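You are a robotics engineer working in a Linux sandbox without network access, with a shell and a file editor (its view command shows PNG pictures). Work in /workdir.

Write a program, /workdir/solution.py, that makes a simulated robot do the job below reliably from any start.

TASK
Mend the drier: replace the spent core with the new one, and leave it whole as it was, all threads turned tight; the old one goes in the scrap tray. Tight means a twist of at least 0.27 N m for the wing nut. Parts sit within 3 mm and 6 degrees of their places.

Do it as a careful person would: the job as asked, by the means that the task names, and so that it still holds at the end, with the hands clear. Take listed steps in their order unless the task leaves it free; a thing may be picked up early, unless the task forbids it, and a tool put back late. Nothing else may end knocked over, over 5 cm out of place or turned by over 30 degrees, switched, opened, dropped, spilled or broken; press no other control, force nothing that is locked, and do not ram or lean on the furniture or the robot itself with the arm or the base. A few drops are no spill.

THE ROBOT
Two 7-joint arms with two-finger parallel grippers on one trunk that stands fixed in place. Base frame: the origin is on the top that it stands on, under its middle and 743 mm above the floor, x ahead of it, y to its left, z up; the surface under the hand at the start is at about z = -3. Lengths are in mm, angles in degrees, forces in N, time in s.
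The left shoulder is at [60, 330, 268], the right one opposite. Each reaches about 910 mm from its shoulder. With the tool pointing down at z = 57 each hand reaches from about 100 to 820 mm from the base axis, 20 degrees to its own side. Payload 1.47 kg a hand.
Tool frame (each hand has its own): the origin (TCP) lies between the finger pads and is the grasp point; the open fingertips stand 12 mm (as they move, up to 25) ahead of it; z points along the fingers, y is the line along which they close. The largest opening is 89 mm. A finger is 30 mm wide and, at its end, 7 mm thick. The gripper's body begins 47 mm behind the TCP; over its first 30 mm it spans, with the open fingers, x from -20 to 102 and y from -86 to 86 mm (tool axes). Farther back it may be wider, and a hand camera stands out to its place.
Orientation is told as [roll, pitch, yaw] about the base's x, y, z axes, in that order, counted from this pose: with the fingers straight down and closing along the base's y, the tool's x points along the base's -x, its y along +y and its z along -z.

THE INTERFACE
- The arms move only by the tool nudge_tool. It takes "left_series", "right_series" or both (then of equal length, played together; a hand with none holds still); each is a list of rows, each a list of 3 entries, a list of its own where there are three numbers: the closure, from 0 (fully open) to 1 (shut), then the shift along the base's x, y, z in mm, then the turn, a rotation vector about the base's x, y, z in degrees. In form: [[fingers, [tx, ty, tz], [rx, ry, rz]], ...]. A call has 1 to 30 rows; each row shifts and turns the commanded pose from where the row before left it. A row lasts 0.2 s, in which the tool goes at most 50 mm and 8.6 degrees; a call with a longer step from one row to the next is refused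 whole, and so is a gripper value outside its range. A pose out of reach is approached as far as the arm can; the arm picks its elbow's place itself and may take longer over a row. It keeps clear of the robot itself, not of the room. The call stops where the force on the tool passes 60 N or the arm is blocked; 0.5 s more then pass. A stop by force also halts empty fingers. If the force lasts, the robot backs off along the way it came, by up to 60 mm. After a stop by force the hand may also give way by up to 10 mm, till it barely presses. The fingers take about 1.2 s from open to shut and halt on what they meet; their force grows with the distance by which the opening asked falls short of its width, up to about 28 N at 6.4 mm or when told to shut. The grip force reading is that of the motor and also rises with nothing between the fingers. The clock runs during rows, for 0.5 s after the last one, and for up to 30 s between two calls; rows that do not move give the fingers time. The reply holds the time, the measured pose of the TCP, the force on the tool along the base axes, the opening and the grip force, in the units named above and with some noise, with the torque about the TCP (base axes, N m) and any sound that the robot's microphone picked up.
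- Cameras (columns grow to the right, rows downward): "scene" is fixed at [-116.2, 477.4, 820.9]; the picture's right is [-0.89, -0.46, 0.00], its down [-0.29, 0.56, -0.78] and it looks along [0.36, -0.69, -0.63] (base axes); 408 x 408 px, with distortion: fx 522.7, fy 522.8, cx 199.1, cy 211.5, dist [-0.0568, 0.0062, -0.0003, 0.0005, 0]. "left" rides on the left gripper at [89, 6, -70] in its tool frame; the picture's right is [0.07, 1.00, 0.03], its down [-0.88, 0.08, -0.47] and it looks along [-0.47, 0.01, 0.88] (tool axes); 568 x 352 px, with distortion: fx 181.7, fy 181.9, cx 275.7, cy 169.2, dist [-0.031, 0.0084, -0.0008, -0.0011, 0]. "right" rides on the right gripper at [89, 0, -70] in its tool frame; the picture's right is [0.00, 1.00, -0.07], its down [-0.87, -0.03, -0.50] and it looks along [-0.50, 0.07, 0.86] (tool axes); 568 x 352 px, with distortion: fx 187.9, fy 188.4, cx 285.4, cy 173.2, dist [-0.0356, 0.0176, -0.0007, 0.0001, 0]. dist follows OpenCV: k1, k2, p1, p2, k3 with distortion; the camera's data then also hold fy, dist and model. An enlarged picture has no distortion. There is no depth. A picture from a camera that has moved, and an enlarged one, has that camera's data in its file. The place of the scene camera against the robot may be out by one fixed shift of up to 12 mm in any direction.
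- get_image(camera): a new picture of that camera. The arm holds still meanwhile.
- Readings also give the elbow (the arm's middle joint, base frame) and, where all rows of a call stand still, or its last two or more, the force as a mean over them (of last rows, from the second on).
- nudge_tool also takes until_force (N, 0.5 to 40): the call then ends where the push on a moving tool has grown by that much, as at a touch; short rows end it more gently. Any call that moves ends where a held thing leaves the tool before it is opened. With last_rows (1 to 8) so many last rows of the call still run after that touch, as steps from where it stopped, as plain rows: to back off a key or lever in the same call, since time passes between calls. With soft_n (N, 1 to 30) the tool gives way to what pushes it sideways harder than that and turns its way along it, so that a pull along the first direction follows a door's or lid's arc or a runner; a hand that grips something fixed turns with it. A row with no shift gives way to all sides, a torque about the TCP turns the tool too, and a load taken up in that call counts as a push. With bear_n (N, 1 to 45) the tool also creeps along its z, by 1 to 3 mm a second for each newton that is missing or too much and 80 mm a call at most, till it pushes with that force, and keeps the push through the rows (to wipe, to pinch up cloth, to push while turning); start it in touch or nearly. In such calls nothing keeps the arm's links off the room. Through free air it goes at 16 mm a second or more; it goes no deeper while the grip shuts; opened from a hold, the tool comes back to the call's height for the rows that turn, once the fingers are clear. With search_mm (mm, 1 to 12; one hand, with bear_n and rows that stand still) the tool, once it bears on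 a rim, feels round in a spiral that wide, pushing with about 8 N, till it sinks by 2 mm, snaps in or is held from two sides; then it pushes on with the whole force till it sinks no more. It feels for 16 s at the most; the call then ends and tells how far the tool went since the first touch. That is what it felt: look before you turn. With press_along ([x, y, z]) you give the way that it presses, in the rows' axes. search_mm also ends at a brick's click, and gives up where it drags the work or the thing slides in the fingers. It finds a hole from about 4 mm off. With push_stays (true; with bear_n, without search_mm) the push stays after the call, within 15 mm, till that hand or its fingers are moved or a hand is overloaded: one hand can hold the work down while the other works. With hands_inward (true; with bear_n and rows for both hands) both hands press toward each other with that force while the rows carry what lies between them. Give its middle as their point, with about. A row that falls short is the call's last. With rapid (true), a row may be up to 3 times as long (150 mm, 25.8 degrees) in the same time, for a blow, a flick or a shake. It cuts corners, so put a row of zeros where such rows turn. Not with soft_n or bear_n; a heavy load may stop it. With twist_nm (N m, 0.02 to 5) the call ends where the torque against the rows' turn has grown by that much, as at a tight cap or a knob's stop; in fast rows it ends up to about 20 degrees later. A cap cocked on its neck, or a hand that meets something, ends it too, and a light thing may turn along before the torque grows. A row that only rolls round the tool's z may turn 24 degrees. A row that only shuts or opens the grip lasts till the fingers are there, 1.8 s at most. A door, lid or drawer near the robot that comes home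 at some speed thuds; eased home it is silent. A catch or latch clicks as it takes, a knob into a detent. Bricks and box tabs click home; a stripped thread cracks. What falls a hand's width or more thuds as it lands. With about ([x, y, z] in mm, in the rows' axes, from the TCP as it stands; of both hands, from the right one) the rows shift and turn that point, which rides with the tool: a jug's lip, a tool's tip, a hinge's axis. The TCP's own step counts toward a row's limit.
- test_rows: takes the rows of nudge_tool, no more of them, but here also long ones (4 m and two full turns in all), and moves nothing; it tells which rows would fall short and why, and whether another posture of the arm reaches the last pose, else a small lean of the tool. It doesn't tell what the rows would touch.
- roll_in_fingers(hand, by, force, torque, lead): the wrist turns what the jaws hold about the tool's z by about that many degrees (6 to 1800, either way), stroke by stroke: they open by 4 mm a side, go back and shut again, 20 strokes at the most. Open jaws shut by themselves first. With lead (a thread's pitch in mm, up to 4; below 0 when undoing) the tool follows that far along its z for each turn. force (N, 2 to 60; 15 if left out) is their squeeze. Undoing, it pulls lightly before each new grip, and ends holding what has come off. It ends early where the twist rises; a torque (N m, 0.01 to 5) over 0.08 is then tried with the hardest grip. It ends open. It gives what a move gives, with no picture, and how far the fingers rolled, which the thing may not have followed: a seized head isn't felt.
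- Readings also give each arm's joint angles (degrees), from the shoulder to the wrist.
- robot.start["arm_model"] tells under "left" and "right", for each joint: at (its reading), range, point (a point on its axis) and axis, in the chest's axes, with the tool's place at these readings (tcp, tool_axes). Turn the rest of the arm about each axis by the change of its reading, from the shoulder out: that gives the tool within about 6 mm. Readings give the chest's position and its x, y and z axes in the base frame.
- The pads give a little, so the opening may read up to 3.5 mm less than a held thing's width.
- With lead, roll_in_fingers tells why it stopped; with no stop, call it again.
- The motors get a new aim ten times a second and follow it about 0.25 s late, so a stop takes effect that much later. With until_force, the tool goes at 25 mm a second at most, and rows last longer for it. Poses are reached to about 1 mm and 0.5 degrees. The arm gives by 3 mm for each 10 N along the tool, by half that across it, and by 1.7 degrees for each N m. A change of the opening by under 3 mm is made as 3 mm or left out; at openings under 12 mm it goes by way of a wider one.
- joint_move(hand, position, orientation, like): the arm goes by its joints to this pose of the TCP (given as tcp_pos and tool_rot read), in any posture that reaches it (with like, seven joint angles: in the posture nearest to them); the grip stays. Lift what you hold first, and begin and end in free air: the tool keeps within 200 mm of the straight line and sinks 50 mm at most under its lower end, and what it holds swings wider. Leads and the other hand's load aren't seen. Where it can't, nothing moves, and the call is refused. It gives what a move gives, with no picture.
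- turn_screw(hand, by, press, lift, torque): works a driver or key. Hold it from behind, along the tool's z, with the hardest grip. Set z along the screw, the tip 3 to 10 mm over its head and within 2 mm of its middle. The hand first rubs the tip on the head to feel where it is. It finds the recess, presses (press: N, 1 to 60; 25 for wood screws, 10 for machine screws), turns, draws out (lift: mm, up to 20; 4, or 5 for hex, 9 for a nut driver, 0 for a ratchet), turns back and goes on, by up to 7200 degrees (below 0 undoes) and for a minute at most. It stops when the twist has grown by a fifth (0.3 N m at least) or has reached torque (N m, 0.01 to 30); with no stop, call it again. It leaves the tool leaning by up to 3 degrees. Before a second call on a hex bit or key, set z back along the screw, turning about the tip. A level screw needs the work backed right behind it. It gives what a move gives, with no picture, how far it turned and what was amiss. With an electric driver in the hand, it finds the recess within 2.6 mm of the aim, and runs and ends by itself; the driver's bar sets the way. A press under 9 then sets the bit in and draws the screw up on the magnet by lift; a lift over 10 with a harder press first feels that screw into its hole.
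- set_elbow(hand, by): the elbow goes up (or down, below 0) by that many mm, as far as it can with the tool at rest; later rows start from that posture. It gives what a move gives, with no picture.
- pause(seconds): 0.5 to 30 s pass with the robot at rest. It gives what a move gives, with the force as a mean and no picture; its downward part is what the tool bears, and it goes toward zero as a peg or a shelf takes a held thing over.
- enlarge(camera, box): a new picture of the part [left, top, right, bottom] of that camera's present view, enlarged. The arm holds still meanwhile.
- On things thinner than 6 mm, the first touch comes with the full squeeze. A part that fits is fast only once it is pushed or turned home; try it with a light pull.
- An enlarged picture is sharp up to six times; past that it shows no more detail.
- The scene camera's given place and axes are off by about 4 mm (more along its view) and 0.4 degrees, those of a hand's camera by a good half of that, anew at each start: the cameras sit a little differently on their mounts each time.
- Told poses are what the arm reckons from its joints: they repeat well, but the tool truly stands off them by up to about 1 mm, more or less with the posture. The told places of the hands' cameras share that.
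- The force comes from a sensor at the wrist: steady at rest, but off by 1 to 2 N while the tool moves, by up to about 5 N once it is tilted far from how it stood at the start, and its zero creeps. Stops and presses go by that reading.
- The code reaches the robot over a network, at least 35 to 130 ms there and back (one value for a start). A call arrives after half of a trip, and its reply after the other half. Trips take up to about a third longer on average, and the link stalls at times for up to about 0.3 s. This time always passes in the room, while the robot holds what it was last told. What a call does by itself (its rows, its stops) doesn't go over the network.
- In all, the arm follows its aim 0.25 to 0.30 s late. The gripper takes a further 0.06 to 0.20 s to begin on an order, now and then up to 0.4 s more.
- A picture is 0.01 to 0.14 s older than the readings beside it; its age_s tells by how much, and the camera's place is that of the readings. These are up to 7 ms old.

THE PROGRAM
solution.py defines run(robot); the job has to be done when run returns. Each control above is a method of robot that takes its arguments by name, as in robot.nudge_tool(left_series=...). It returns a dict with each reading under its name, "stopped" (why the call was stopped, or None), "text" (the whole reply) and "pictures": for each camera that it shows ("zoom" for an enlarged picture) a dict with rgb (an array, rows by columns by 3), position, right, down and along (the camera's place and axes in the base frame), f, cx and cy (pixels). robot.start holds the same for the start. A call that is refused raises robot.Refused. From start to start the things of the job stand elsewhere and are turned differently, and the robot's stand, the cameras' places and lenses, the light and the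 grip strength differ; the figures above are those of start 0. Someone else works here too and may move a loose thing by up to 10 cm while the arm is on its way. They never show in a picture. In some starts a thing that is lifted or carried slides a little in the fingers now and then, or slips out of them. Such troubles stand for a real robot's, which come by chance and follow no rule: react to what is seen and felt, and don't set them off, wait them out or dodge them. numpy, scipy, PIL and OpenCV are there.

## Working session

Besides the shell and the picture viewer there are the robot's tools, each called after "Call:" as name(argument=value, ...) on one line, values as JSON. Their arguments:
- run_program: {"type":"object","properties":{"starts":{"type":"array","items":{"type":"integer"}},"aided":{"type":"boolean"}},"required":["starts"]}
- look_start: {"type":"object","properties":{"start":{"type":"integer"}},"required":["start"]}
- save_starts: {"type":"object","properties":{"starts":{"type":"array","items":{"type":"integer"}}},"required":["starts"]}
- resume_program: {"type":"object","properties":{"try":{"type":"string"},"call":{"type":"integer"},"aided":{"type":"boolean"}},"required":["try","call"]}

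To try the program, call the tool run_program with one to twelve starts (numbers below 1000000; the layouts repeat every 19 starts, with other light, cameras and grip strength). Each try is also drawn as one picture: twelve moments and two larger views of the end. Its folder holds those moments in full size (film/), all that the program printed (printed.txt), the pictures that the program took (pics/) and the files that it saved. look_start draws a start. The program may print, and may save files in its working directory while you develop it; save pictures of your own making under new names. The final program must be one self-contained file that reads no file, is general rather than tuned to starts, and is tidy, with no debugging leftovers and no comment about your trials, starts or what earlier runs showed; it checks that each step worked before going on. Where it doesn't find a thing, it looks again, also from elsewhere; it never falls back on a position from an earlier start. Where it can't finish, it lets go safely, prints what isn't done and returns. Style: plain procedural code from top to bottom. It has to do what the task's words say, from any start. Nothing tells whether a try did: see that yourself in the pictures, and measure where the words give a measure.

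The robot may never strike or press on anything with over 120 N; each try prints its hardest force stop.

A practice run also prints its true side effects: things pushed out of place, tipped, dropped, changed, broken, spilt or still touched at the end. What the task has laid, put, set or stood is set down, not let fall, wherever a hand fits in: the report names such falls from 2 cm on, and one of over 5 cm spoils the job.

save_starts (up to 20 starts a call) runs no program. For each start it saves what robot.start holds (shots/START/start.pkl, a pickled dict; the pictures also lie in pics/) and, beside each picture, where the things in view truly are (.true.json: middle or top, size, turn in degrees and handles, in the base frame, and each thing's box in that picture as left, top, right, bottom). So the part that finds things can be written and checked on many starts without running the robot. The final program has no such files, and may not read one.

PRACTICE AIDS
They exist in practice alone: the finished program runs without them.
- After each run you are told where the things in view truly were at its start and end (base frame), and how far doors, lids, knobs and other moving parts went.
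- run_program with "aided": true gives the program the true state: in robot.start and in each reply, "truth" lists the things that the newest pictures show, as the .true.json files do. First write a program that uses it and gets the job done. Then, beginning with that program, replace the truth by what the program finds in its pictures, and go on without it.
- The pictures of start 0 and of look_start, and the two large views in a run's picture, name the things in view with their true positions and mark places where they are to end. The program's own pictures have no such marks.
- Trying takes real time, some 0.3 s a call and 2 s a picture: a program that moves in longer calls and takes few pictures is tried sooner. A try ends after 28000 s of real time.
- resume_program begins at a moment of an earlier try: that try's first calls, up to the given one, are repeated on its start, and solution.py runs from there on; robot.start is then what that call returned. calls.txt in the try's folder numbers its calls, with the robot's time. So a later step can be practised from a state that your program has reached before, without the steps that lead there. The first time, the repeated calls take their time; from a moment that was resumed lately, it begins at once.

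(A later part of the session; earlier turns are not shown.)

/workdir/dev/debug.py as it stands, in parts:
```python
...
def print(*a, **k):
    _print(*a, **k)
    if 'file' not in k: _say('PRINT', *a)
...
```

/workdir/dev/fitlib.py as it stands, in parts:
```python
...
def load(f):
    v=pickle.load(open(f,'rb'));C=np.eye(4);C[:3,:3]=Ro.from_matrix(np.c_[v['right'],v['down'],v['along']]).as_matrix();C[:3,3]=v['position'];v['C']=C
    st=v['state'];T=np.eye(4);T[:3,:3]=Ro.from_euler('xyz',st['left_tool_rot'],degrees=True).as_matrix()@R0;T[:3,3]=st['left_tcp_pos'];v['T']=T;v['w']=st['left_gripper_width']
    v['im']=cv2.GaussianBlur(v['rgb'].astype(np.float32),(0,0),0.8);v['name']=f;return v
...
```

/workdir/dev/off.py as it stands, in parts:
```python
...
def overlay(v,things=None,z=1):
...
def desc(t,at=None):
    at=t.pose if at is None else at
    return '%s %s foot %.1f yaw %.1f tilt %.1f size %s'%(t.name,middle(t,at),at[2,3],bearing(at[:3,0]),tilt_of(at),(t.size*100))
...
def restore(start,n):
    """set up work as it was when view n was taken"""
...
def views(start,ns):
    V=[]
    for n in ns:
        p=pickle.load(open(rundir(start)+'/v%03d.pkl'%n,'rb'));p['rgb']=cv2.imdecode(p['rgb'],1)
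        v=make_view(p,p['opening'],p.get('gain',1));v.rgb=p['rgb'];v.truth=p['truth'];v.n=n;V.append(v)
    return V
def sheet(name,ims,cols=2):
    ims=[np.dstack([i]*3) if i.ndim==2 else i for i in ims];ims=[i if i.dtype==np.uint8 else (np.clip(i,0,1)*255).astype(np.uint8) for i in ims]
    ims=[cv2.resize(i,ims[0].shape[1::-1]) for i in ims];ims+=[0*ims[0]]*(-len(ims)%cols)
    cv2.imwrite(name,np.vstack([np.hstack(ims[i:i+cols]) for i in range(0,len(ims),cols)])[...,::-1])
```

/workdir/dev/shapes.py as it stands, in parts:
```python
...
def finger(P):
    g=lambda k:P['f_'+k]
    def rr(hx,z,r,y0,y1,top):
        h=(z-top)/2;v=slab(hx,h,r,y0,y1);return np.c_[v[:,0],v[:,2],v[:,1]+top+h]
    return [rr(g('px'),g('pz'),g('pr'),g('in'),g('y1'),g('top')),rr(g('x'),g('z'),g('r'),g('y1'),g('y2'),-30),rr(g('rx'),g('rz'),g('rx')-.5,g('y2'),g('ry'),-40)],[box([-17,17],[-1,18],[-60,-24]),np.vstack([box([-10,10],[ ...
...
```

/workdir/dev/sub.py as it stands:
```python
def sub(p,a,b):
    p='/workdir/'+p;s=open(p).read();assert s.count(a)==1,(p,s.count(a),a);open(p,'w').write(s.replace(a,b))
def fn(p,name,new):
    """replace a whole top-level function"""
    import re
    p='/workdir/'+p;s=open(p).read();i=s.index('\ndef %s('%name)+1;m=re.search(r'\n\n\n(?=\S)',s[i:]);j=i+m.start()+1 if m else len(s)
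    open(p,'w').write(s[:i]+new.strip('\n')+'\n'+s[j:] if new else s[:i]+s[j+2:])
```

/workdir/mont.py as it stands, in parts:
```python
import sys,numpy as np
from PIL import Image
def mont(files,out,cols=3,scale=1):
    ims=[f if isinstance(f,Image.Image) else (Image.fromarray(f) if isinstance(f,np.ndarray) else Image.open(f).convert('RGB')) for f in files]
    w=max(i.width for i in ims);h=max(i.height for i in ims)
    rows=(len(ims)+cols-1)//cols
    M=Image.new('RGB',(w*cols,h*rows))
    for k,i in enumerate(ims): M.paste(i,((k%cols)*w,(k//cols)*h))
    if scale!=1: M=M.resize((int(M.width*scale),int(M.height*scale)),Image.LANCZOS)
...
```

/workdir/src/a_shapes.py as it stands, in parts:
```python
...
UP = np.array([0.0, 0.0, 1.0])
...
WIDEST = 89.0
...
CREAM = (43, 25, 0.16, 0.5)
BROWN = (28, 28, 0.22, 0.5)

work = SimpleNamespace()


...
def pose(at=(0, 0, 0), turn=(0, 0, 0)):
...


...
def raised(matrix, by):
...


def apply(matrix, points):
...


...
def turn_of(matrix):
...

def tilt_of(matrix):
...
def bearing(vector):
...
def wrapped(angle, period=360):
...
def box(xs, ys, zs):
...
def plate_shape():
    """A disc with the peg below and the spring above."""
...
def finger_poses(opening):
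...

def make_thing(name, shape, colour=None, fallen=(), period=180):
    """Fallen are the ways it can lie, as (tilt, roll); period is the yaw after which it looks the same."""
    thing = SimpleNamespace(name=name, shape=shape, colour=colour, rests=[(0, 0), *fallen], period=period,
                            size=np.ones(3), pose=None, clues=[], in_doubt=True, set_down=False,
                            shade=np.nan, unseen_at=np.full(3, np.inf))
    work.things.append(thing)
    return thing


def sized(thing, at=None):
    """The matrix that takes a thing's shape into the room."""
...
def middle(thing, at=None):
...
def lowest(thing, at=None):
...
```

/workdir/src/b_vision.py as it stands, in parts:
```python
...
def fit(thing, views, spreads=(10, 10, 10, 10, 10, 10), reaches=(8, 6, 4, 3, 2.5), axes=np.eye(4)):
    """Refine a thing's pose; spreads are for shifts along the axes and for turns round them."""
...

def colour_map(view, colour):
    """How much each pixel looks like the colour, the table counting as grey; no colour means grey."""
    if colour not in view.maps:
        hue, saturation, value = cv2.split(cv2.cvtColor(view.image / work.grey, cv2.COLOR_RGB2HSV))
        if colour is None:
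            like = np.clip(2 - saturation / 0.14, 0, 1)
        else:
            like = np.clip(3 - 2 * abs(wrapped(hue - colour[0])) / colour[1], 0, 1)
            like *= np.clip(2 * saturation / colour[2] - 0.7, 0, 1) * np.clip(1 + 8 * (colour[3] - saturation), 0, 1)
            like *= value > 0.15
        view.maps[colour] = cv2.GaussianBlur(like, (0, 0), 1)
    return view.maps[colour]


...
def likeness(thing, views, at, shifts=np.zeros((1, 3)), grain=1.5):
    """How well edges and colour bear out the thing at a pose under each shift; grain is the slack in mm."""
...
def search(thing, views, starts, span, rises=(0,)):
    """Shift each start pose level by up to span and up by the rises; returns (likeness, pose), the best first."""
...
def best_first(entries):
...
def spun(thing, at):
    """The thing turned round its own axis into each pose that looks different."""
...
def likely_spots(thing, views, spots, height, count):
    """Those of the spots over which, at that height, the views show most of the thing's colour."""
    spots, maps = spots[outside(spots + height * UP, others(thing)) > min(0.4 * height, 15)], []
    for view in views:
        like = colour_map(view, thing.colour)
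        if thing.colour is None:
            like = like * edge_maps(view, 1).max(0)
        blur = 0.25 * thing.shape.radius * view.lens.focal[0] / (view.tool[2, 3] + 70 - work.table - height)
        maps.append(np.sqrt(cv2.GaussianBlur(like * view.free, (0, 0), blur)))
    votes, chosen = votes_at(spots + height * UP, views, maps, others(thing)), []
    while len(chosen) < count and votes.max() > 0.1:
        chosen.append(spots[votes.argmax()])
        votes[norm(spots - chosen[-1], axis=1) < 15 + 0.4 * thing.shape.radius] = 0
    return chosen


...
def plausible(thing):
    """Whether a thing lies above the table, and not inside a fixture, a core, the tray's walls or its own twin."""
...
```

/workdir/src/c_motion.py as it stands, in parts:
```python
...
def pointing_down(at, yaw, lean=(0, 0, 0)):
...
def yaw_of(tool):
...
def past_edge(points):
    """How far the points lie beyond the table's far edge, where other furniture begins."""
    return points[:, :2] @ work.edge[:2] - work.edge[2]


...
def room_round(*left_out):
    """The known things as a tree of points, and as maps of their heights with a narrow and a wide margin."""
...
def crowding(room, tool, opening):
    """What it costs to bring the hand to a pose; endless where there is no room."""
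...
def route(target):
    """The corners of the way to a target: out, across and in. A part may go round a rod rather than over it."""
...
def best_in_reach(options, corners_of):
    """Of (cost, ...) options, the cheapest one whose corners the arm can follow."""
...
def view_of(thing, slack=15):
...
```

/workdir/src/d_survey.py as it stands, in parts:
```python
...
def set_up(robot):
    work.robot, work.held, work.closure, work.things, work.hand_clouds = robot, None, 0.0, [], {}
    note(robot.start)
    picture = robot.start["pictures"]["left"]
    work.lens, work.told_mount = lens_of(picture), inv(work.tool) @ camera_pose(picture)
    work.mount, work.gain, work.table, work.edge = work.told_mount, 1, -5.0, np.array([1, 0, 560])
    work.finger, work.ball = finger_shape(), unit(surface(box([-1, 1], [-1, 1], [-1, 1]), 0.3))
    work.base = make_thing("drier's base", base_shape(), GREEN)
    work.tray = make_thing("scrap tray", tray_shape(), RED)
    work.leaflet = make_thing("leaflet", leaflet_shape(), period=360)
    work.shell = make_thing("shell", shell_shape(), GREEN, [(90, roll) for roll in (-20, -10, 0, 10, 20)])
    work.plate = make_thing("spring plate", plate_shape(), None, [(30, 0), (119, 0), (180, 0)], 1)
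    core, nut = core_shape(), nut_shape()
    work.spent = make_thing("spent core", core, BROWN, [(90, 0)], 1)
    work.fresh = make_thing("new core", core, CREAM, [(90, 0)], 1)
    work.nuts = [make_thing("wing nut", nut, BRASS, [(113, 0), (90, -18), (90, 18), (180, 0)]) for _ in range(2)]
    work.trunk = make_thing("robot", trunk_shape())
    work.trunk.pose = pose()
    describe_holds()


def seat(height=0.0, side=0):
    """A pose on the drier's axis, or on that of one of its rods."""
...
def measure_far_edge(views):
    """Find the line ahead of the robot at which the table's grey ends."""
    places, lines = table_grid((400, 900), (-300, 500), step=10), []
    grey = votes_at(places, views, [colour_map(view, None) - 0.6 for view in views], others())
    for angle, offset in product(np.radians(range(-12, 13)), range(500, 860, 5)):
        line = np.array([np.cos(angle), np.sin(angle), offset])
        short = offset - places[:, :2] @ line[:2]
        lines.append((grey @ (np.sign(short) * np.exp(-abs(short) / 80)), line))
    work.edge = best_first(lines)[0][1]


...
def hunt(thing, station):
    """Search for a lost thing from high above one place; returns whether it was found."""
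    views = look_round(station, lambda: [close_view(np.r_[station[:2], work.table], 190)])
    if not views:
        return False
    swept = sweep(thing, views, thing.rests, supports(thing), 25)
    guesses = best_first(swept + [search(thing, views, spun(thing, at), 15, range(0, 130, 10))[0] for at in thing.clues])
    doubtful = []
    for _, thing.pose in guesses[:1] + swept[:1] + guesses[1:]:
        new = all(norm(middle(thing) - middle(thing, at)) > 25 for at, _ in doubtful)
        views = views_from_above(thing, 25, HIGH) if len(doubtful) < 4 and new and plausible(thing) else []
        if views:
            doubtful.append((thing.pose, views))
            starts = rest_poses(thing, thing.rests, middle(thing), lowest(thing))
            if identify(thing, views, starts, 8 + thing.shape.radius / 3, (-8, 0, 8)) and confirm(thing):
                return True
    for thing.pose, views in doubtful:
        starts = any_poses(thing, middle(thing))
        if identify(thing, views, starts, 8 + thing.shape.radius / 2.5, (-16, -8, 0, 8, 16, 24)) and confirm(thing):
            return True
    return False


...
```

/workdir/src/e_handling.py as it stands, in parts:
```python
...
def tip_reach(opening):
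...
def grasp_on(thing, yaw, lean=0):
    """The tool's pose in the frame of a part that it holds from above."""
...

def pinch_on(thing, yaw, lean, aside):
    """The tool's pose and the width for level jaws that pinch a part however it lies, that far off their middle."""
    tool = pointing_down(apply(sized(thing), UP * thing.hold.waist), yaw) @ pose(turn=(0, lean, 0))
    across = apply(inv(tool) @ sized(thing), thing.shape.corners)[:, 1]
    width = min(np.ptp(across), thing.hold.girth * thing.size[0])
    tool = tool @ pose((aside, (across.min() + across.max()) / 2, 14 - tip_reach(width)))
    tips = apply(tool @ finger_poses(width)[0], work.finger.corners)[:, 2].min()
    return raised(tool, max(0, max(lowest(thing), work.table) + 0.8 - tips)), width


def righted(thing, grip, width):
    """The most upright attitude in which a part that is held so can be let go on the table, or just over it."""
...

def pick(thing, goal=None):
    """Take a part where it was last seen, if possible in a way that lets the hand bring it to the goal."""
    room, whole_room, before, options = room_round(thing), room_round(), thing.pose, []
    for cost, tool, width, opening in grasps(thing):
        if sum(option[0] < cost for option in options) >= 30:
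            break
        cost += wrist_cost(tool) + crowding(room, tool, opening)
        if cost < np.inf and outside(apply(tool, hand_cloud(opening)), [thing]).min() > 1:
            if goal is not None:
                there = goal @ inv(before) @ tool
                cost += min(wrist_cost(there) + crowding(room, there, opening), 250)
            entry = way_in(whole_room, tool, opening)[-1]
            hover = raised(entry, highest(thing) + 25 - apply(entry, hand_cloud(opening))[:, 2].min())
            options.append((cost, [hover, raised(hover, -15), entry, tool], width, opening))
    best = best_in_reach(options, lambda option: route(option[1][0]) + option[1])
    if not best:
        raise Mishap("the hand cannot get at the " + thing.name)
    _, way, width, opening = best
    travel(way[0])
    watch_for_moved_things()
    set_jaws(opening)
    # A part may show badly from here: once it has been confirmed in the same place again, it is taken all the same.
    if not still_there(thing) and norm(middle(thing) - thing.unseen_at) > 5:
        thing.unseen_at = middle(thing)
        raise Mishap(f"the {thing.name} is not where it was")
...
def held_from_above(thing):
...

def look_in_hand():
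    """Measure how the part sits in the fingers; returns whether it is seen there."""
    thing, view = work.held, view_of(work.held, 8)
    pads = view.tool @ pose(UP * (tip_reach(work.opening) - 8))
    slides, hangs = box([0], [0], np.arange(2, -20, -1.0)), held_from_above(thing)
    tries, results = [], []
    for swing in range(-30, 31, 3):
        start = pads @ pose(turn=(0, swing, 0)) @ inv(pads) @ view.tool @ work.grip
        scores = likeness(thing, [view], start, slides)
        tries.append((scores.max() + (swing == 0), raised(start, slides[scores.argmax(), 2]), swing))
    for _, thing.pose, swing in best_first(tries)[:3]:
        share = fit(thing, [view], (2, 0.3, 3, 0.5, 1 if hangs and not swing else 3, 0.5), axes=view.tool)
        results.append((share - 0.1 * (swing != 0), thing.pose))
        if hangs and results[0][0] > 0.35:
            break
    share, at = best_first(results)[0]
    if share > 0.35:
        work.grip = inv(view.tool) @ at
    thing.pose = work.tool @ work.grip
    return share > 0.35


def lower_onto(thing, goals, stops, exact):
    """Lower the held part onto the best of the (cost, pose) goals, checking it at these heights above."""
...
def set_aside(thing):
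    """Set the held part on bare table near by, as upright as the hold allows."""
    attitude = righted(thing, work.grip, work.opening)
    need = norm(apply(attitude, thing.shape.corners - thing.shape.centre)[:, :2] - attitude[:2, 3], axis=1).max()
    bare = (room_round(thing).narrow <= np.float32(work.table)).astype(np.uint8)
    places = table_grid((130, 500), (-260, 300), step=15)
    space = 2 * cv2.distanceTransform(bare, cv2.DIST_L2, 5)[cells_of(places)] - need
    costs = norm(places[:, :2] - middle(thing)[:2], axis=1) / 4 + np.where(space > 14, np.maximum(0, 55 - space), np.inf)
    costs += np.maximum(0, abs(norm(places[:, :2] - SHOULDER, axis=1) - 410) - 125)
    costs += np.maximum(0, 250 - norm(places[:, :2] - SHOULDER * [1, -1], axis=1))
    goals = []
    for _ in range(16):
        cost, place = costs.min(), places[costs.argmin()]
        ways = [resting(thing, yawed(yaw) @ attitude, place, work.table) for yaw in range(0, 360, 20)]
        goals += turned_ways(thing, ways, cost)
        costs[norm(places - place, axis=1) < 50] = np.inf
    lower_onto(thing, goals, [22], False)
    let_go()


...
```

```bash
cd /workdir && cat > dev/h9.py <<'EOF'
exec(open('/workdir/dev/off.py').read())
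restore('022_start11',176);print(work.tool,work.opening)
ims=[overlay(v,[work.fresh]) for v in views('022_start11',[176])]
end=work.tool;work.tool=pose((98.5,-215.6,66.4))@pointing_down((0,0,0),-112,(-11.4,3.8,0));work.wrist=164;work.opening=47.3
for c in route(end): print(c[:3,3],'%.0f'%yaw_of(c))
print(seat(0,-1)[:3,3],seat(0,1)[:3,3])
restore('022_start11',175);ims+=[overlay(v,[work.fresh]) for v in views('022_start11',[175])]
restore('022_start20',136);ims+=[overlay(v,[work.plate]) for v in views('022_start20',[135,136])]
t=work.plate;V=views('022_start20',[135,136]);q=fit(t,V);print(desc(t),q,likeness(t,V,t.pose),plausible(t))
restore('022_start4',145);ims+=[overlay(v,[work.spent]) for v in views('022_start4',[144,145])]
sheet('/tmp/b.png',ims,2)
EOF
python3 dev/h9.py; grep -h "look_in_hand" runs/02[0-2]*/log.txt runs/01[6-9]*/log.txt | grep -E "core" | grep -oE "grip \[[^]]*\] \[[^]]*\]" | tr -d '[]' | awk '($2<3 && $2>-3){print int($4)}' | sort -n | uniq -c | tr '\n' ';'
```

```text
[[  0.2   1.   -0.  244. ]
 [  1.   -0.2  -0.2 -93.3]
 [ -0.2  -0.   -1.  139.5]
 [  0.    0.    0.    1. ]] 46.9
[  98.5 -215.6   66.4] -112
[  98.5 -215.6   84.5] -112
[145.6 -89.3  84.3] -105
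[145.6 -89.3  87.2] -105
[168.3 -90.2 129.7] -104
[198.6 -91.4 137.5] -102
[244.  -93.3 139.5] -99
[244.  -93.3 139.5] -99
[244.  -93.3 139.5] -99
[ 242.3 -150.    28.9] [248.6 -40.   28.9]
spring plate [359.8  42.3  22.8] foot 30.1 yaw -101.2 tilt 118.3 size [96.6 96.6 96.6] 0.6455001566499758 [0.1] True
      2 71;      3 72;      9 73;     26 74;     36 75;     26 76;     15 77;      3 78;      1 79;
```

View /tmp/b.png

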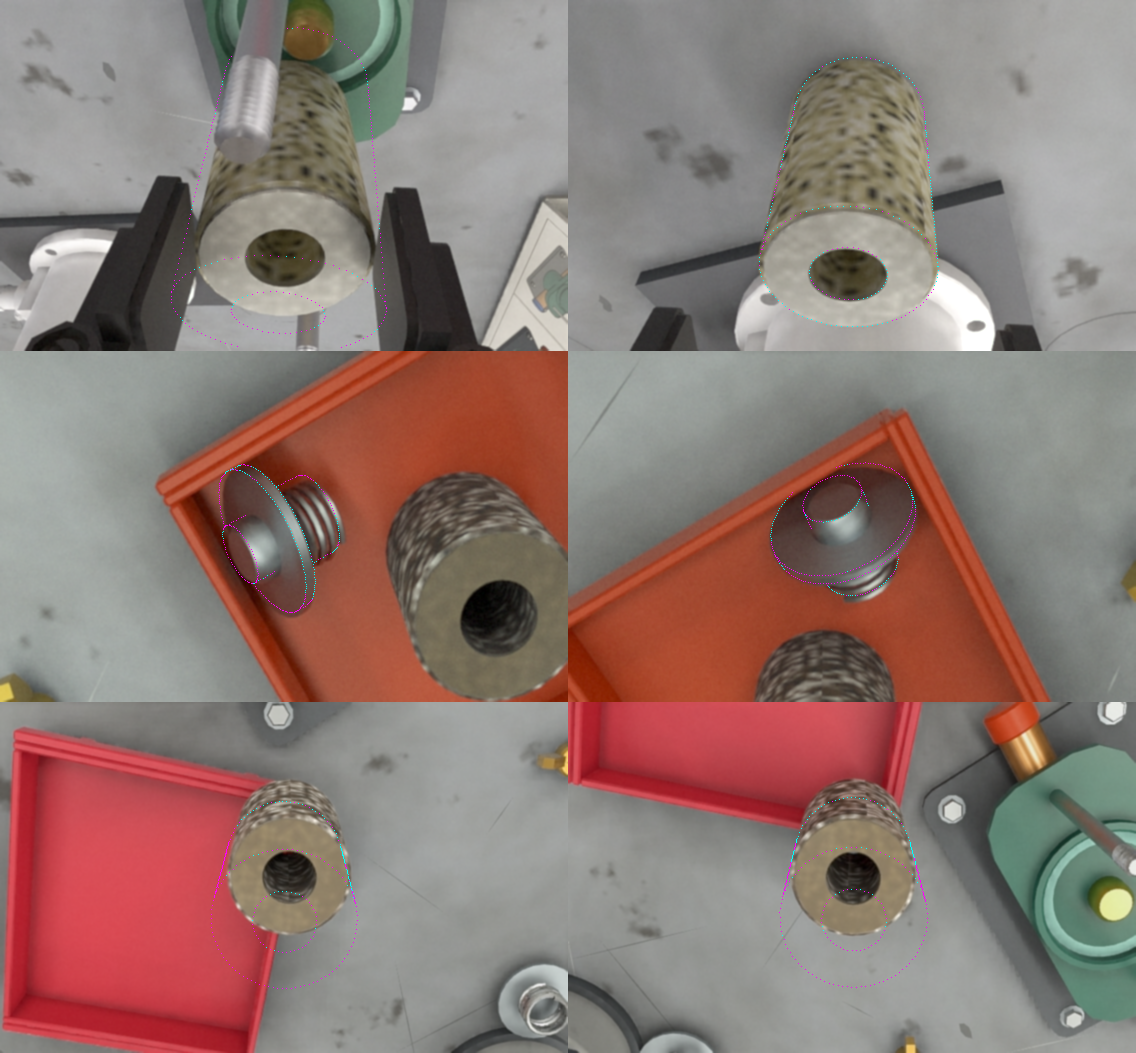

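```bash
cd /workdir && mkdir -p old/src_v5 && cp src/*.py old/src_v5/ && cat > /tmp/p8.py <<'EOF'
exec(open('/workdir/dev/sub.py').read())
sub('src/a_shapes.py','''BROWN = (28, 28, 0.22, 0.5)
''','''BROWN = (28, 28, 0.22, 0.5)
STEEL = (0, 180, 0.001, 0.27)
GREY = (0, 180, 0.001, 0.15)
''')
fn('src/b_vision.py','colour_map','''
def colour_map(view, colour):
    """How much each pixel looks like the colour, the table counting as grey."""
    if colour not in view.maps:
        hue, saturation, value = cv2.split(cv2.cvtColor(view.image / work.grey, cv2.COLOR_RGB2HSV))
        like = np.clip(3 - 2 * abs(wrapped(hue - colour[0])) / colour[1], 0, 1) * (value > 0.15)
        like *= np.clip(2 * saturation / colour[2] - 0.7, 0, 1) * np.clip(1 + 8 * (colour[3] - saturation), 0, 1)
        view.maps[colour] = cv2.GaussianBlur(like, (0, 0), 1)
    return view.maps[colour]
''')
sub('src/b_vision.py','''        if thing.colour is None:
            like = like * edge_maps''','''        if thing.colour in (STEEL, GREY):
            like = like * edge_maps''')
sub('src/a_shapes.py','colour=None, fallen','colour=GREY, fallen')
sub('src/d_survey.py','plate_shape(), None,','plate_shape(), STEEL,')
sub('src/d_survey.py','colour_map(view, None)','colour_map(view, GREY)')
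sub('src/d_survey.py','''    guesses = best_first(swept + [search(thing, views, spun(thing, at), 15, range(0, 130, 10))[0] for at in thing.clues])
''','''    traces = [spun(thing, raised(at, work.table - lowest(thing, at))) for at in thing.clues]
    guesses = best_first(swept + [search(thing, views, starts, 15, range(0, 190, 10))[0] for starts in traces])
''')
fn('src/e_handling.py','pinch_on','''
def pinch_on(thing, yaw, lean, aside, cant):
    """The tool's pose and the width for jaws that pinch a part however it lies, that far aside of its waist."""
    tool = pointing_down(apply(sized(thing), UP * thing.hold.waist), yaw)
    tool = tool @ pose(turn=(cant, 0, 0)) @ pose(turn=(0, lean, 0)) @ pose((aside, 0, 0))
    x, y, z = apply(inv(tool) @ sized(thing), thing.shape.cloud).T
    across, well_inside = y[(abs(x) < 17) & (z < 14)], y[(abs(x) < 11) & (abs(z) < 12)]
    if not len(well_inside) or not 3 < np.ptp(across) < min(np.ptp(well_inside) + 3, WIDEST - 8):
        return None, 0
    width = np.ptp(across)
    tool = tool @ pose((0, across.min() + width / 2, 14 - tip_reach(width)))
    tips = min(apply(tool @ finger, work.finger.corners)[:, 2].min() for finger in finger_poses(width))
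    return raised(tool, max(0, max(lowest(thing), work.table) + 0.8 - tips)), width
''')
fn('src/e_handling.py','grasps','''
def pinches(thing, leans=range(-40, 61, 5), asides=(0, -10, 10), cants=(0,)):
    """Ways to pinch a part, first those that let it be set down most upright."""
    ways, lying = [], 20 < tilt_of(thing.pose) < 160
    along = bearing(thing.pose[:3, 2 if lying else 1])
    turns = range(0, 360, 180 if lying and thing.shape.radius > 45 else 30)
    for turn, lean, aside, cant in product(turns, leans, asides, cants):
        tool, width = pinch_on(thing, along + turn, lean, aside, cant)
        if width:
            left_tilt = tilt_of(righted(thing, inv(tool) @ thing.pose, width))
            askew = turn % 180 > 0 and (lying or thing.period > 1)
            cost = abs(lean) + 4 * left_tilt + 600 * askew + 30 * abs(aside) + 5 * abs(cant)
            ways.append((cost, tool, width, min(width + (10 if aside or cant else 18), WIDEST)))
    return sorted(ways, key=lambda way: way[0])


def grasps(thing):
    """Lists of ways to take a part, each way as (cost, the tool's pose, width, opening).

    It is taken from above if it stands, else by its waist, and in a tight spot by whatever the fingers can get at.
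    """
    if tilt_of(thing.pose) < 35:
        width = thing.hold.width * thing.size[0]
        yield [(4 * abs(lean), thing.pose @ grasp_on(thing, yaw, lean), width, width + 18)
               for lean, yaw in product((0, -12, 12, -24, 24), thing.hold.yaws)]
    yield pinches(thing)
    yield pinches(thing, range(-40, 61, 10), np.linspace(-1, 1, 13) * thing.shape.radius, (0, -15, 15, -25, 25))
''')
sub('src/e_handling.py','''def pick(thing, goal=None):
    """Take a part where it was last seen, if possible in a way that lets the hand bring it to the goal."""
    room, whole_room, before, options = room_round(thing), room_round(), thing.pose, []
    for cost, tool, width, opening in grasps(thing):
        if sum''','''def best_grasp(thing, ways, goal):
    """The best of the ways that is in reach, with the hand's path to it; if possible it suits the goal too."""
    room, whole_room, options = room_round(thing), room_round(), []
    for cost, tool, width, opening in ways:
        if sum''')
sub('src/e_handling.py','there = goal @ inv(before) @ tool','there = goal @ inv(thing.pose) @ tool')
sub('src/e_handling.py','''    best = best_in_reach(options, lambda option: route(option[1][0]) + option[1])
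    if not best:
        raise''','''    return best_in_reach(options, lambda option: route(option[1][0]) + option[1])


def pick(thing, goal=None):
    """Take a part where it was last seen."""
    before, best = thing.pose, next(filter(None, (best_grasp(thing, ways, goal) for ways in grasps(thing))), None)
    if not best:
        # A part at the table's far edge can only be had with the hand partly past it.
        work.edge[2] += 30 * (past_edge(middle(thing)) > -115)
        raise''')
sub('src/c_motion.py','return points[:, :2] @ work.edge[:2]','return points[..., :2] @ work.edge[:2]')
fn('src/e_handling.py','look_in_hand','''
def look_in_hand():
    """Measure how the part sits in the fingers, also if it has slid or swung; returns whether it is seen there."""
    thing, view = work.held, view_of(work.held, 8)
    pads = view.tool @ pose(UP * (tip_reach(work.opening) - 8))
    slides = box(range(-10, 11, 2), [0], range(-2, 32)) @ view.tool[:3, :3].T
    hangs, tries, results = held_from_above(thing), [], []
    for swing in range(-30, 31, 3):
        start = pads @ pose(turn=(0, swing, 0)) @ inv(pads) @ view.tool @ work.grip
        scores = likeness(thing, [view], start, slides) * (1 - norm(slides, axis=1) / 150)
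        tries.append((scores.max() + (swing == 0), pose(slides[scores.argmax()]) @ start, swing))
    for _, thing.pose, swing in best_first(tries)[:4]:
        share = fit(thing, [view], (2, 0.3, 3, 0.5, 1 if hangs and not swing else 3, 0.5), axes=view.tool)
        results.append((share - 0.1 * (swing != 0), thing.pose))
        if hangs and results[0][0] > 0.35:
            break
    share, at = best_first(results)[0]
    if share > 0.35:
        work.grip = inv(view.tool) @ at
    thing.pose = work.tool @ work.grip
    return share > 0.35
''')
sub('src/e_handling.py','''    lower_onto(thing, goals, [22], False)
''','''    if tilt_of(attitude) > 35:
        # It will have to be pinched once more, and the hand needs room for that.
        laid = SimpleNamespace(**{**vars(thing), "pose": goals[0][1]})
        for _, tool, _, opening in pinches(laid)[:1]:
            goals = [(cost + min(crowding(room, goal @ inv(laid.pose) @ tool, opening), 400), goal) for cost, goal in goals]
    lower_onto(thing, goals, [22], False)
''')
sub('src/e_handling.py','''    attitude = righted(thing, work.grip, work.opening)
''','''    room, attitude = room_round(thing), righted(thing, work.grip, work.opening)
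''')
sub('src/e_handling.py','bare = (room_round(thing).narrow','bare = (room.narrow')
EOF
python3 /tmp/p8.py && ./mk.sh && cat > dev/i1.py <<'EOF'
"""compare old and new look_in_hand on saved views"""
exec(open('/workdir/dev/off.py').read())
import re
new=look_in_hand
s=open('/workdir/old/src_v5/e_handling.py').read();i=s.index('def look_in_hand');exec(s[i:s.index('\n\n\n',i)]);old=look_in_hand
N=0;B=0
for d in sorted(glob.glob('runs/%s_start*'%sys.argv[1])):
    s=d[5:]
    for l in open(d+'/log.txt'):
        m=re.search(r'look_in_hand -> (\w+) (.*?) \[.* true \[(.*?)\].* tilt (\d+) v(\d+)-',l)
        if not m: continue
        n=int(m[5]);R=[]
        for f in old,new:
            restore(s,n);V=views(s,[n]);view_of=lambda *a:V[0]
            r=f();R.append((r,middle(work.held),work.held.pose))
        N+=1;dp=norm(R[0][1]-R[1][1]);da=norm(turn_of(inv(R[0][2])@R[1][2]))
        if R[0][0]!=R[1][0] or dp>0.8 or da>1.5:
            B+=1;print(s,n,m[2],'true',m[3],m[4],*['| %s %s %.0f'%(a,b,tilt_of(c)) for a,b,c in R],flush=True)
print(N,B)
EOF
export OMP_NUM_THREADS=1 OPENBLAS_NUM_THREADS=1; (timeout 560 python3 dev/i1.py 021 > /tmp/o1.txt 2>&1 & timeout 560 python3 dev/i1.py 022 > /tmp/o2.txt 2>&1; wait); cat /tmp/o1.txt /tmp/o2.txt | sed 's/  */ /g; s/\.0,/,/g'
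```

```text
1739 solution.py
021_start304 25 wing nut true 400, -51, 30 0 | True [399.9 -50.8 29.6] 0 | True [399.3 -52. 27.7] 0
021_start304 53 spent core true 347, 161, 89 2 | True [347. 161.4 88.5] 0 | True [347. 161.5 86.6] 0
021_start304 65 spring plate true 256, -24, 154 0 | True [255.2 -24. 151.6] 1 | True [254.1 -25.4 148.2] 0
021_start305 25 wing nut true 294, -50, 31 0 | True [294.2 -50.9 31.5] 0 | True [294.5 -52.1 30.1] 0
021_start305 29 wing nut true 339, 235, 30 0 | True [338.9 234.6 30.3] 0 | True [338.8 233.8 29.5] 0
021_start305 43 spring plate true 445, 221, 36 0 | True [445.3 221. 34.5] 0 | True [446.4 224.8 28.6] 0
021_start305 84 wing nut true 161, -16, 188 0 | True [160.2 -16.4 187.6] 0 | True [160.3 -17.3 186.8] 0
021_start306 44 spring plate true 145, -4, 32 1 | True [145.4 -3.7 29.6] 0 | True [143.7 1. 25.4] 0
021_start306 98 wing nut true 259, -89, 188 1 | True [259.4 -88.9 188.9] 0 | True [259.6 -93.1 183.9] 1
021_start306 106 wing nut true 273, 33, 188 0 | True [273.4 33.2 187.6] 0 | True [274.8 31.2 184.9] 1
021_start307 25 wing nut true 204, -125, 32 0 | True [ 204. -125.4 32.6] 0 | True [ 203.6 -126.1 31.9] 0
021_start307 29 wing nut true 294, 102, 32 0 | True [294.4 101.6 31.8] 0 | True [294. 100.8 30.9] 0
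021_start307 51 spent core true 431, 184, 89 2 | True [431.7 183.4 89.9] 1 | True [430.8 186.5 87.2] 1
021_start307 101 wing nut true 356, -138, 187 0 | True [ 355.8 -138.7 186.7] 0 | True [ 356. -140.5 184.7] 0
021_start308 26 wing nut true 189, -109, 23 0 | True [ 189.2 -110.3 22.5] 0 | True [ 187.7 -112.8 19.7] 1
021_start308 30 wing nut true 415, 146, 23 0 | True [415.3 145.3 22.7] 1 | True [415. 143.9 21.4] 0
021_start308 93 spring plate true 335, -55, 143 1 | True [335. -55.1 139.8] 1 | True [334.9 -58.1 138.6] 0
021_start309 25 wing nut true 415, 84, 25 0 | True [415.2 84.4 25.8] 0 | True [415.7 81.1 22.7] 1
021_start309 30 wing nut true 145, 70, 26 0 | True [145. 70.4 24.8] 0 | True [143.2 67.1 21.4] 1
021_start309 63 spring plate true 278, -34, 146 1 | True [278.3 -34.6 128.2] 0 | True [278.3 -35.4 141. ] 1
021_start309 75 wing nut true 282, -98, 185 0 | True [281.9 -98.5 184.9] 0 | True [ 283.1 -104.2 178.9] 0
021_start309 83 wing nut true 275, 24, 185 0 | True [274.3 24.3 185. ] 0 | True [277.5 17.2 185.3] 0
021_start310 29 wing nut true 385, 161, 27 0 | True [385.6 160.9 27.4] 0 | True [384.9 159.9 26.2] 0
021_start310 74 wing nut true 300, -64, 187 1 | True [300.4 -64.4 187.2] 1 | True [300.3 -63.7 188. ] 1
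021_start311 25 wing nut true 130, -50, 30 1 | True [129.9 -50.7 30.3] 0 | True [129.2 -51.9 28.7] 0
021_start312 25 wing nut true 159, -80, 25 0 | True [159.7 -80.6 25.7] 0 | True [159.3 -81.5 24.5] 0
021_start312 29 wing nut true 173, 41, 24 0 | True [174. 40. 24.7] 0 | True [172.5 37.2 21.3] 1
021_start312 43 spring plate true 249, 100, 29 0 | True [250.1 101.4 26.5] 1 | True [250.1 102. 25.8] 0
021_start312 58 new core true 303, -58, 100 1 | True [303.8 -58.3 101. ] 1 | True [303.8 -57.5 100.3] 0
021_start312 74 wing nut true 298, -115, 171 1 | True [ 298.4 -114.7 171.8] 0 | True [ 298.6 -116.2 170.1] 0
021_start312 82 wing nut true 311, -3, 171 0 | True [311.2 -2.6 171.1] 0 | True [311.8 -4. 169.3] 0
021_start313 24 wing nut true 384, -95, 30 0 | True [384.4 -95.2 30.5] 0 | True [384.1 -95.7 29.9] 0
021_start313 72 wing nut true 246, -148, 184 0 | True [ 245.9 -148.6 184.5] 0 | True [ 246.6 -152.3 180.4] 1
021_start314 29 wing nut true 280, 26, 30 0 | True [280.3 24.9 30.6] 0 | True [280.7 25.5 31.3] 0
021_start314 42 spring plate true 295, -64, 36 1 | True [295.8 -65.2 34.4] 1 | True [296.3 -63.6 32. ] 0
021_start314 84 spring plate true 151, -112, 149 0 | True [ 150.2 -111.2 146.3] 0 | True [ 149.5 -109.8 143.3] 0
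021_start315 29 wing nut true 145, 56, 23 0 | True [144.7 54.9 23.8] 0 | True [142.7 51.4 19.9] 0
021_start315 75 wing nut true 242, -151, 165 0 | True [ 242.9 -150.8 165.4] 0 | True [ 242.4 -158.2 165.9] 0
021_start315 83 wing nut true 248, -41, 167 0 | True [248.8 -40.9 167.2] 0 | True [249.4 -43. 165.1] 0
135 39
022_start0 88 spent core true 346, 159, 90 1 | True [346.8 160.5 90.2] 1 | True [346.5 158.6 89.2] 1
022_start0 118 wing nut true 253, 40, 193 1 | True [253. 39.9 183.6] 0 | True [253.7 36.7 190.7] 0
022_start10 65 spent core true 138, 146, 88 2 | True [138.9 146.8 87.9] 0 | True [138.5 148.1 87.2] 0
022_start11 25 wing nut true 386, -94, 25 1 | True [385.7 -94.3 24.4] 0 | True [386.1 -93.7 25.1] 0
022_start11 29 wing nut true 145, 55, 24 0 | True [144.5 54.9 23.7] 0 | True [143.9 53.9 22.4] 0
022_start11 71 spring plate true 385, -4, 30 120 | True [383.5 -4.2 29.9] 120 | True [383.2 -4.5 27.8] 120
022_start11 120 spring plate true 390, -5, 7 180 | True [385.1 -4.8 25.4] 118 | False [385.2 -4.8 31.5] 119
022_start11 142 spring plate true 474, 159, 30 119 | True [475. 159.8 28.8] 120 | True [475.1 159.7 30.2] 119
022_start11 176 new core true 238, -115, 85 15 | False [242.8 -98.5 102.1] 1 | True [ 241.2 -107.1 81.1] 1
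022_start13 94 spent core true 444, 175, 83 1 | True [443.9 175.3 82.5] 0 | True [445.1 176.5 81.5] 0
022_start13 116 wing nut true 278, -82, 174 1 | True [277.8 -82. 174. ] 0 | True [277.9 -82.8 173.1] 0
022_start17 30 wing nut true 220, 70, 30 0 | True [219.8 70.2 29.5] 0 | True [219.6 68.8 28.1] 0
022_start17 81 spring plate true 216, -119, 148 1 | True [ 215. -117.8 144.8] 0 | True [ 213.8 -115.7 142.5] 0
022_start17 133 wing nut true 130, 40, 25 89 | True [129.8 40.2 25.7] 91 | True [129.3 39.3 24.7] 94
022_start17 140 wing nut true 338, 276, 31 6 | False [339.1 279.8 32.7] 16 | True [337.4 275.4 30.7] 5
022_start17 173 wing nut true 210, -59, 186 1 | True [210.1 -59. 186.4] 0 | True [212. -66.2 188.3] 0
022_start18 25 wing nut true 160, -94, 22 0 | True [160.3 -95.4 22.7] 0 | True [159.8 -96.2 21.7] 0
022_start18 43 spring plate true 175, 11, 29 1 | True [174.6 12. 24.7] 0 | True [174.4 12.7 24.1] 1
022_start18 136 wing nut true 301, -184, 179 1 | True [ 301.2 -184.3 178.8] 0 | True [ 301.3 -185.6 177.3] 1
022_start19 122 wing nut true 258, -84, 193 0 | True [258.5 -84.4 193.3] 0 | True [258.7 -85.6 192. ] 0
022_start19 128 wing nut true 251, 40, 193 0 | True [251.6 39.3 193.2] 0 | True [251.8 38.7 192.6] 0
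022_start20 25 wing nut true 474, 56, 31 0 | True [473.9 53.3 32.6] 24 | True [473.8 52.4 27.3] 1
022_start20 48 wing nut true 295, -50, 32 1 | True [295.3 -49.9 32. ] 0 | True [296.4 -55.8 25.9] 1
022_start3 79 spring plate true 205, -125, 36 0 | True [ 206.2 -125.7 32.2] 0 | True [ 206.5 -126.8 35.4] 1
022_start3 167 wing nut true 354, -137, 187 0 | True [ 355.6 -136.9 187.1] 0 | True [ 356.6 -140. 183.9] 0
022_start3 187 wing nut true 204, -124, 34 9 | True [ 204.3 -122.9 34.3] 9 | True [ 199.7 -116.7 32.8] 8
022_start3 191 wing nut true 354, -139, 186 1 | True [ 355.2 -137.7 187.1] 0 | True [ 354.9 -137. 187.7] 0
022_start34 29 wing nut true 234, 54, 29 0 | True [234. 54.7 28.3] 0 | True [232.4 51.7 24.9] 0
022_start34 161 wing nut true 340, -166, 191 1 | True [ 339.7 -165.4 191.5] 0 | True [ 340.5 -168.7 188.4] 1
022_start34 169 wing nut true 328, -42, 193 1 | True [328.2 -41.3 192.7] 1 | True [328.8 -42.8 191.3] 0
022_start4 26 wing nut true 190, -110, 22 0 | True [ 189.5 -110.4 22.2] 0 | True [ 188.9 -111.6 20.7] 0
022_start4 30 wing nut true 415, 145, 21 0 | True [414.8 144.8 21. ] 0 | True [414.5 143.3 19.4] 0
022_start5 29 wing nut true 415, 85, 22 1 | True [414.4 84.9 21.4] 0 | True [414.5 85.6 22.3] 0
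111 33
```

```bash
cd /workdir && cat > dev/i2.py <<'EOF'
"""candidates of look_in_hand with their scores and errors"""
exec(open('/workdir/dev/off.py').read())
import re
out=[]
for d in sorted(sum([glob.glob('runs/%s_start*'%a) for a in sys.argv[2:]],[])):
    s=d[5:]
    for l in open(d+'/log.txt'):
        m=re.search(r'look_in_hand -> (\w+) (.*?) \[.* true \[(.*?)\].* tilt (\d+) v(\d+)-',l)
        if not m: continue
        n=int(m[5]);restore(s,n);view=views(s,[n])[0];thing=work.held;T=np.array(m[3].split(','),float)
        pads = view.tool @ pose(UP * (tip_reach(work.opening) - 8))
        def best(swing,slides):
            start = pads @ pose(turn=(0, swing, 0)) @ inv(pads) @ view.tool @ work.grip
            sc=likeness(thing,[view],start,slides);return sc.max(),pose(slides[sc.argmax()])@start
        down=box([0],[0],range(2,-32,-1));ax=-down@view.tool[:3,:3].T
        C=[('as',view.tool@work.grip),('near',best(0,box([0],[0],range(2,-4,-1)))[1]),('slid',best(0,down)[1])]
        C+=[('swung',at) for _,at in best_first([best(sw,np.vstack([down,ax])) for sw in range(-30,31,3) if sw])[:2]]
        C+=[('swung0',at) for _,at in best_first([best(sw,down[:6]) for sw in range(-30,31,3) if sw])[:1]]
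        R=[]
        for k,thing.pose in C:
            q=fit(thing,[view],(2,.3,3,.5,1 if held_from_above(thing) and k[:5]!='swung' else 3,.5),axes=view.tool)
            R.append((k,q,likeness(thing,[view],thing.pose)[0],middle(thing)-T,tilt_of(thing.pose)-int(m[4]),norm(middle(thing)-middle(thing,view.tool@work.grip))))
        out.append((s,n,m[2],held_from_above(thing),R))
pickle.dump(out,open(sys.argv[1],'wb'))
EOF
export OMP_NUM_THREADS=1 OPENBLAS_NUM_THREADS=1; (timeout 570 python3 dev/i2.py /tmp/c1.pkl 021 020 > /tmp/o1.txt 2>&1 & timeout 570 python3 dev/i2.py /tmp/c2.pkl 022 019 > /tmp/o2.txt 2>&1; wait); cat /tmp/o1.txt /tmp/o2.txt
cat > /tmp/ev.py <<'EOF'
import pickle,numpy as np
np.set_printoptions(precision=1,suppress=True)
D=pickle.load(open('/tmp/c1.pkl','rb'))+pickle.load(open('/tmp/c2.pkl','rb'))
bias={n:np.median([R[0][3] for s,k,m,h,R in D if m==n and h],axis=0) for n in set(d[2] for d in D)};print(bias,len(D))
def ev(name,f,show=False):
    E=[]
    for s,k,m,h,R in D:
        r=max(R,key=lambda r:f(r,h));e=r[3]-bias[m]*h;E.append((np.hypot(*e[:2]),abs(e[2]),abs(r[4])))
        if show and (E[-1][0]>2.6 or E[-1][1]>4 or E[-1][2]>6): print('  ',s,k,m,h,'->',r[0],' '.join('%s %.2f/%.2f e%.0f,%.0f'%(x[0],x[1],x[2],np.linalg.norm(x[3]-bias[m]*h),x[4]) for x in R))
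    E=np.array(E);print(name,'xy>1.8',(E[:,0]>1.8).sum(),'xy>2.6',(E[:,0]>2.6).sum(),'z>2.5',(E[:,1]>2.5).sum(),'z>4',(E[:,1]>4).sum(),'tilt>6',(E[:,2]>6).sum(),np.median(E,0))
for k in 'as','near','slid': ev(k,lambda r,h:r[0]==k)
for b in 1.2,1.5,2,3:
    for base in 'as','near':
        ev('%s %.1f'%(base,b),lambda r,h:r[1]*r[2]*{base:b if h else 1.1,'slid':1.1,'swung':1,'swung0':1}.get(r[0],0),b==2 and base=='as')
EOF
python3 /tmp/ev.py
```

```text
{'shell': array([ 0. , -0. ,  2.2]), 'spent core': array([0.2, 0.3, 0. ]), 'spring plate': array([-0.1,  0.1, -1.3]), 'new core': array([ 0.1, -0.1,  0.3]), 'wing nut': array([ 0.1, -0.1,  0.3])} 523
as xy>1.8 26 xy>2.6 18 z>2.5 35 z>4 20 tilt>6 13 [0.7 0.6 0.4]
near xy>1.8 36 xy>2.6 21 z>2.5 36 z>4 19 tilt>6 13 [0.7 0.5 0.4]
slid xy>1.8 35 xy>2.6 21 z>2.5 50 z>4 32 tilt>6 13 [0.7 0.6 0.4]
as 1.2 xy>1.8 54 xy>2.6 28 z>2.5 34 z>4 15 tilt>6 39 [0.7 0.6 0.4]
near 1.2 xy>1.8 58 xy>2.6 29 z>2.5 38 z>4 16 tilt>6 38 [0.7 0.6 0.4]
as 1.5 xy>1.8 36 xy>2.6 18 z>2.5 23 z>4 12 tilt>6 24 [0.7 0.5 0.4]
near 1.5 xy>1.8 42 xy>2.6 21 z>2.5 34 z>4 15 tilt>6 24 [0.7 0.5 0.4]
   020_start12 137 spring plate False -> slid as 0.36/0.04 e283,180 near 0.45/0.05 e283,179 slid 0.38/0.06 e284,178 swung 0.40/0.02 e288,169 swung 0.41/0.04 e290,177 swung0 0.43/0.04 e283,178
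   020_start12 174 spring plate False -> swung as 0.27/0.00 e260,120 near 0.29/-0.01 e261,118 slid 0.29/0.02 e262,120 swung 0.31/0.09 e265,100 swung 0.45/0.05 e268,141 swung0 0.30/0.07 e260,99
   020_start12 251 new core False -> swung as 0.21/0.00 e21,-176 near 0.19/0.01 e22,-177 slid 0.19/0.01 e22,-177 swung 0.56/0.20 e11,-168 swung 0.81/0.29 e1,-174 swung0 0.26/0.04 e23,-156
   020_start12 256 new core True -> as as 0.76/0.23 e1,-179 near 0.76/0.23 e1,-179 slid 0.76/0.23 e1,-179 swung 0.54/0.18 e26,-173 swung 0.49/0.15 e9,-176 swung0 0.65/0.20 e1,-178
   020_start16 92 spent core False -> as as 0.65/0.13 e4,-177 near 0.66/0.13 e4,-177 slid 0.66/0.13 e4,-177 swung 0.54/0.08 e18,-161 swung 0.52/0.12 e11,-166 swung0 0.68/0.11 e5,-171
   020_start16 99 spent core True -> as as 0.66/0.22 e1,-178 near 0.67/0.23 e1,-180 slid 0.67/0.23 e1,-180 swung 0.49/0.19 e10,-174 swung 0.73/0.23 e1,-178 swung0 0.73/0.23 e1,-178
   020_start16 111 spring plate True -> slid as 0.28/-0.00 e220,0 near 0.40/0.06 e221,0 slid 0.69/0.21 e216,0 swung 0.57/0.20 e211,12 swung 0.62/0.22 e215,2 swung0 0.28/0.08 e222,30
   020_start16 139 shell True -> as as 0.79/0.21 e303,0 near 0.79/0.21 e303,0 slid 0.79/0.21 e303,0 swung 0.79/0.21 e303,0 swung 0.44/0.10 e300,5 swung0 0.79/0.21 e303,0
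   020_start16 140 shell True -> as as 0.73/0.22 e260,0 near 0.73/0.22 e260,0 slid 0.73/0.22 e260,0 swung 0.45/0.14 e256,3 swung 0.74/0.21 e260,0 swung0 0.45/0.14 e256,3
   020_start16 144 wing nut True -> as as 0.69/0.08 e243,1 near 0.69/0.08 e243,1 slid 0.69/0.08 e243,1 swung 0.69/0.09 e243,0 swung 0.54/0.09 e242,13 swung0 0.69/0.09 e243,0
   020_start16 152 wing nut True -> as as 0.67/0.09 e230,0 near 0.69/0.09 e230,0 slid 0.69/0.09 e230,0 swung 0.50/0.12 e231,10 swung 0.46/0.10 e234,29 swung0 0.50/0.12 e231,10
   020_start17 135 wing nut False -> swung0 as 0.60/0.23 e1,-1 near 0.60/0.23 e1,-1 slid 0.60/0.23 e1,-1 swung 0.64/0.26 e3,-3 swung 0.59/0.24 e4,-8 swung0 0.65/0.26 e3,-3
   020_start2 148 wing nut True -> swung as 0.73/0.04 e0,0 near 0.73/0.04 e1,0 slid 0.46/0.05 e10,0 swung 0.61/0.11 e4,12 swung 0.53/0.10 e5,22 swung0 0.61/0.11 e4,12
   020_start4 100 spring plate False -> swung as 0.36/0.03 e433,1 near 0.32/0.02 e433,3 slid 0.30/0.04 e433,1 swung 0.35/0.12 e433,-16 swung 0.44/0.13 e433,-18 swung0 0.44/0.06 e433,-14
   020_start7 49 wing nut True -> swung as 0.69/0.04 e1,-0 near 0.73/0.04 e1,-0 slid 0.73/0.05 e1,-0 swung 0.57/0.11 e2,21 swung 0.55/0.10 e2,20 swung0 0.57/0.11 e2,21
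   020_start8 147 spent core False -> swung as 0.34/-0.02 e177,0 near 0.36/-0.01 e176,1 slid 0.43/-0.01 e176,1 swung 0.33/0.09 e177,27 swung 0.42/0.09 e177,31 swung0 0.44/0.07 e176,30
   020_start8 153 spent core False -> slid as 0.83/0.22 e178,0 near 0.84/0.23 e178,0 slid 0.84/0.23 e178,0 swung 0.69/0.22 e178,2 swung 0.84/0.21 e178,1 swung0 0.69/0.22 e178,2
   020_start8 160 spent core True -> as as 0.80/0.25 e77,0 near 0.80/0.25 e77,0 slid 0.80/0.25 e77,0 swung 0.57/0.20 e76,3 swung 0.50/0.15 e71,2 swung0 0.57/0.20 e76,3
   020_start8 165 new core True -> as as 0.71/0.17 e277,-179 near 0.71/0.17 e277,-179 slid 0.71/0.17 e277,-179 swung 0.68/0.15 e277,-178 swung 0.52/0.14 e272,-173 swung0 0.68/0.15 e277,-178
   020_start9 92 spent core False -> slid as 0.74/0.11 e3,-148 near 0.68/0.12 e2,-148 slid 0.68/0.12 e2,-148 swung 0.48/0.14 e7,-145 swung 0.47/0.16 e6,-142 swung0 0.64/0.12 e1,-147
   020_start9 98 spent core True -> as as 0.62/0.21 e0,-179 near 0.62/0.21 e0,-179 slid 0.62/0.21 e0,-179 swung 0.56/0.22 e0,-179 swung 0.45/0.17 e8,-176 swung0 0.56/0.22 e0,-179
   020_start9 138 wing nut False -> swung as 0.45/0.05 e4,-1 near 0.45/0.05 e4,-1 slid 0.45/0.05 e4,-1 swung 0.43/0.05 e4,7 swung 0.39/0.08 e3,13 swung0 0.43/0.05 e4,7
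   019_start12 110 new core True -> as as 0.50/0.11 e4,-5 near 0.48/0.10 e4,-5 slid 0.48/0.10 e4,-5 swung 0.55/0.14 e14,9 swung 0.56/0.13 e14,8 swung0 0.57/0.11 e6,7
   022_start11 120 spring plate False -> swung0 as 0.26/0.03 e25,-60 near 0.38/0.03 e23,-61 slid 0.32/0.08 e5,-61 swung 0.27/0.09 e4,-50 swung 0.26/0.07 e5,-43 swung0 0.39/0.08 e20,-37
   022_start11 176 new core True -> swung as 0.13/0.00 e23,-14 near 0.19/0.01 e23,-14 slid 0.31/0.05 e16,-14 swung 0.30/0.08 e10,-7 swung 0.32/0.09 e9,-6 swung0 0.41/0.07 e22,16
   022_start18 82 new core True -> as as 0.80/0.24 e1,-180 near 0.80/0.24 e1,-180 slid 0.80/0.24 e1,-180 swung 0.71/0.18 e1,-178 swung 0.59/0.15 e13,-174 swung0 0.71/0.18 e1,-178
as 2.0 xy>1.8 30 xy>2.6 17 z>2.5 23 z>4 12 tilt>6 16 [0.7 0.5 0.4]
near 2.0 xy>1.8 37 xy>2.6 20 z>2.5 33 z>4 14 tilt>6 16 [0.7 0.5 0.4]
as 3.0 xy>1.8 26 xy>2.6 17 z>2.5 23 z>4 12 tilt>6 14 [0.7 0.5 0.4]
near 3.0 xy>1.8 35 xy>2.6 20 z>2.5 32 z>4 15 tilt>6 14 [0.7 0.5 0.4]
```

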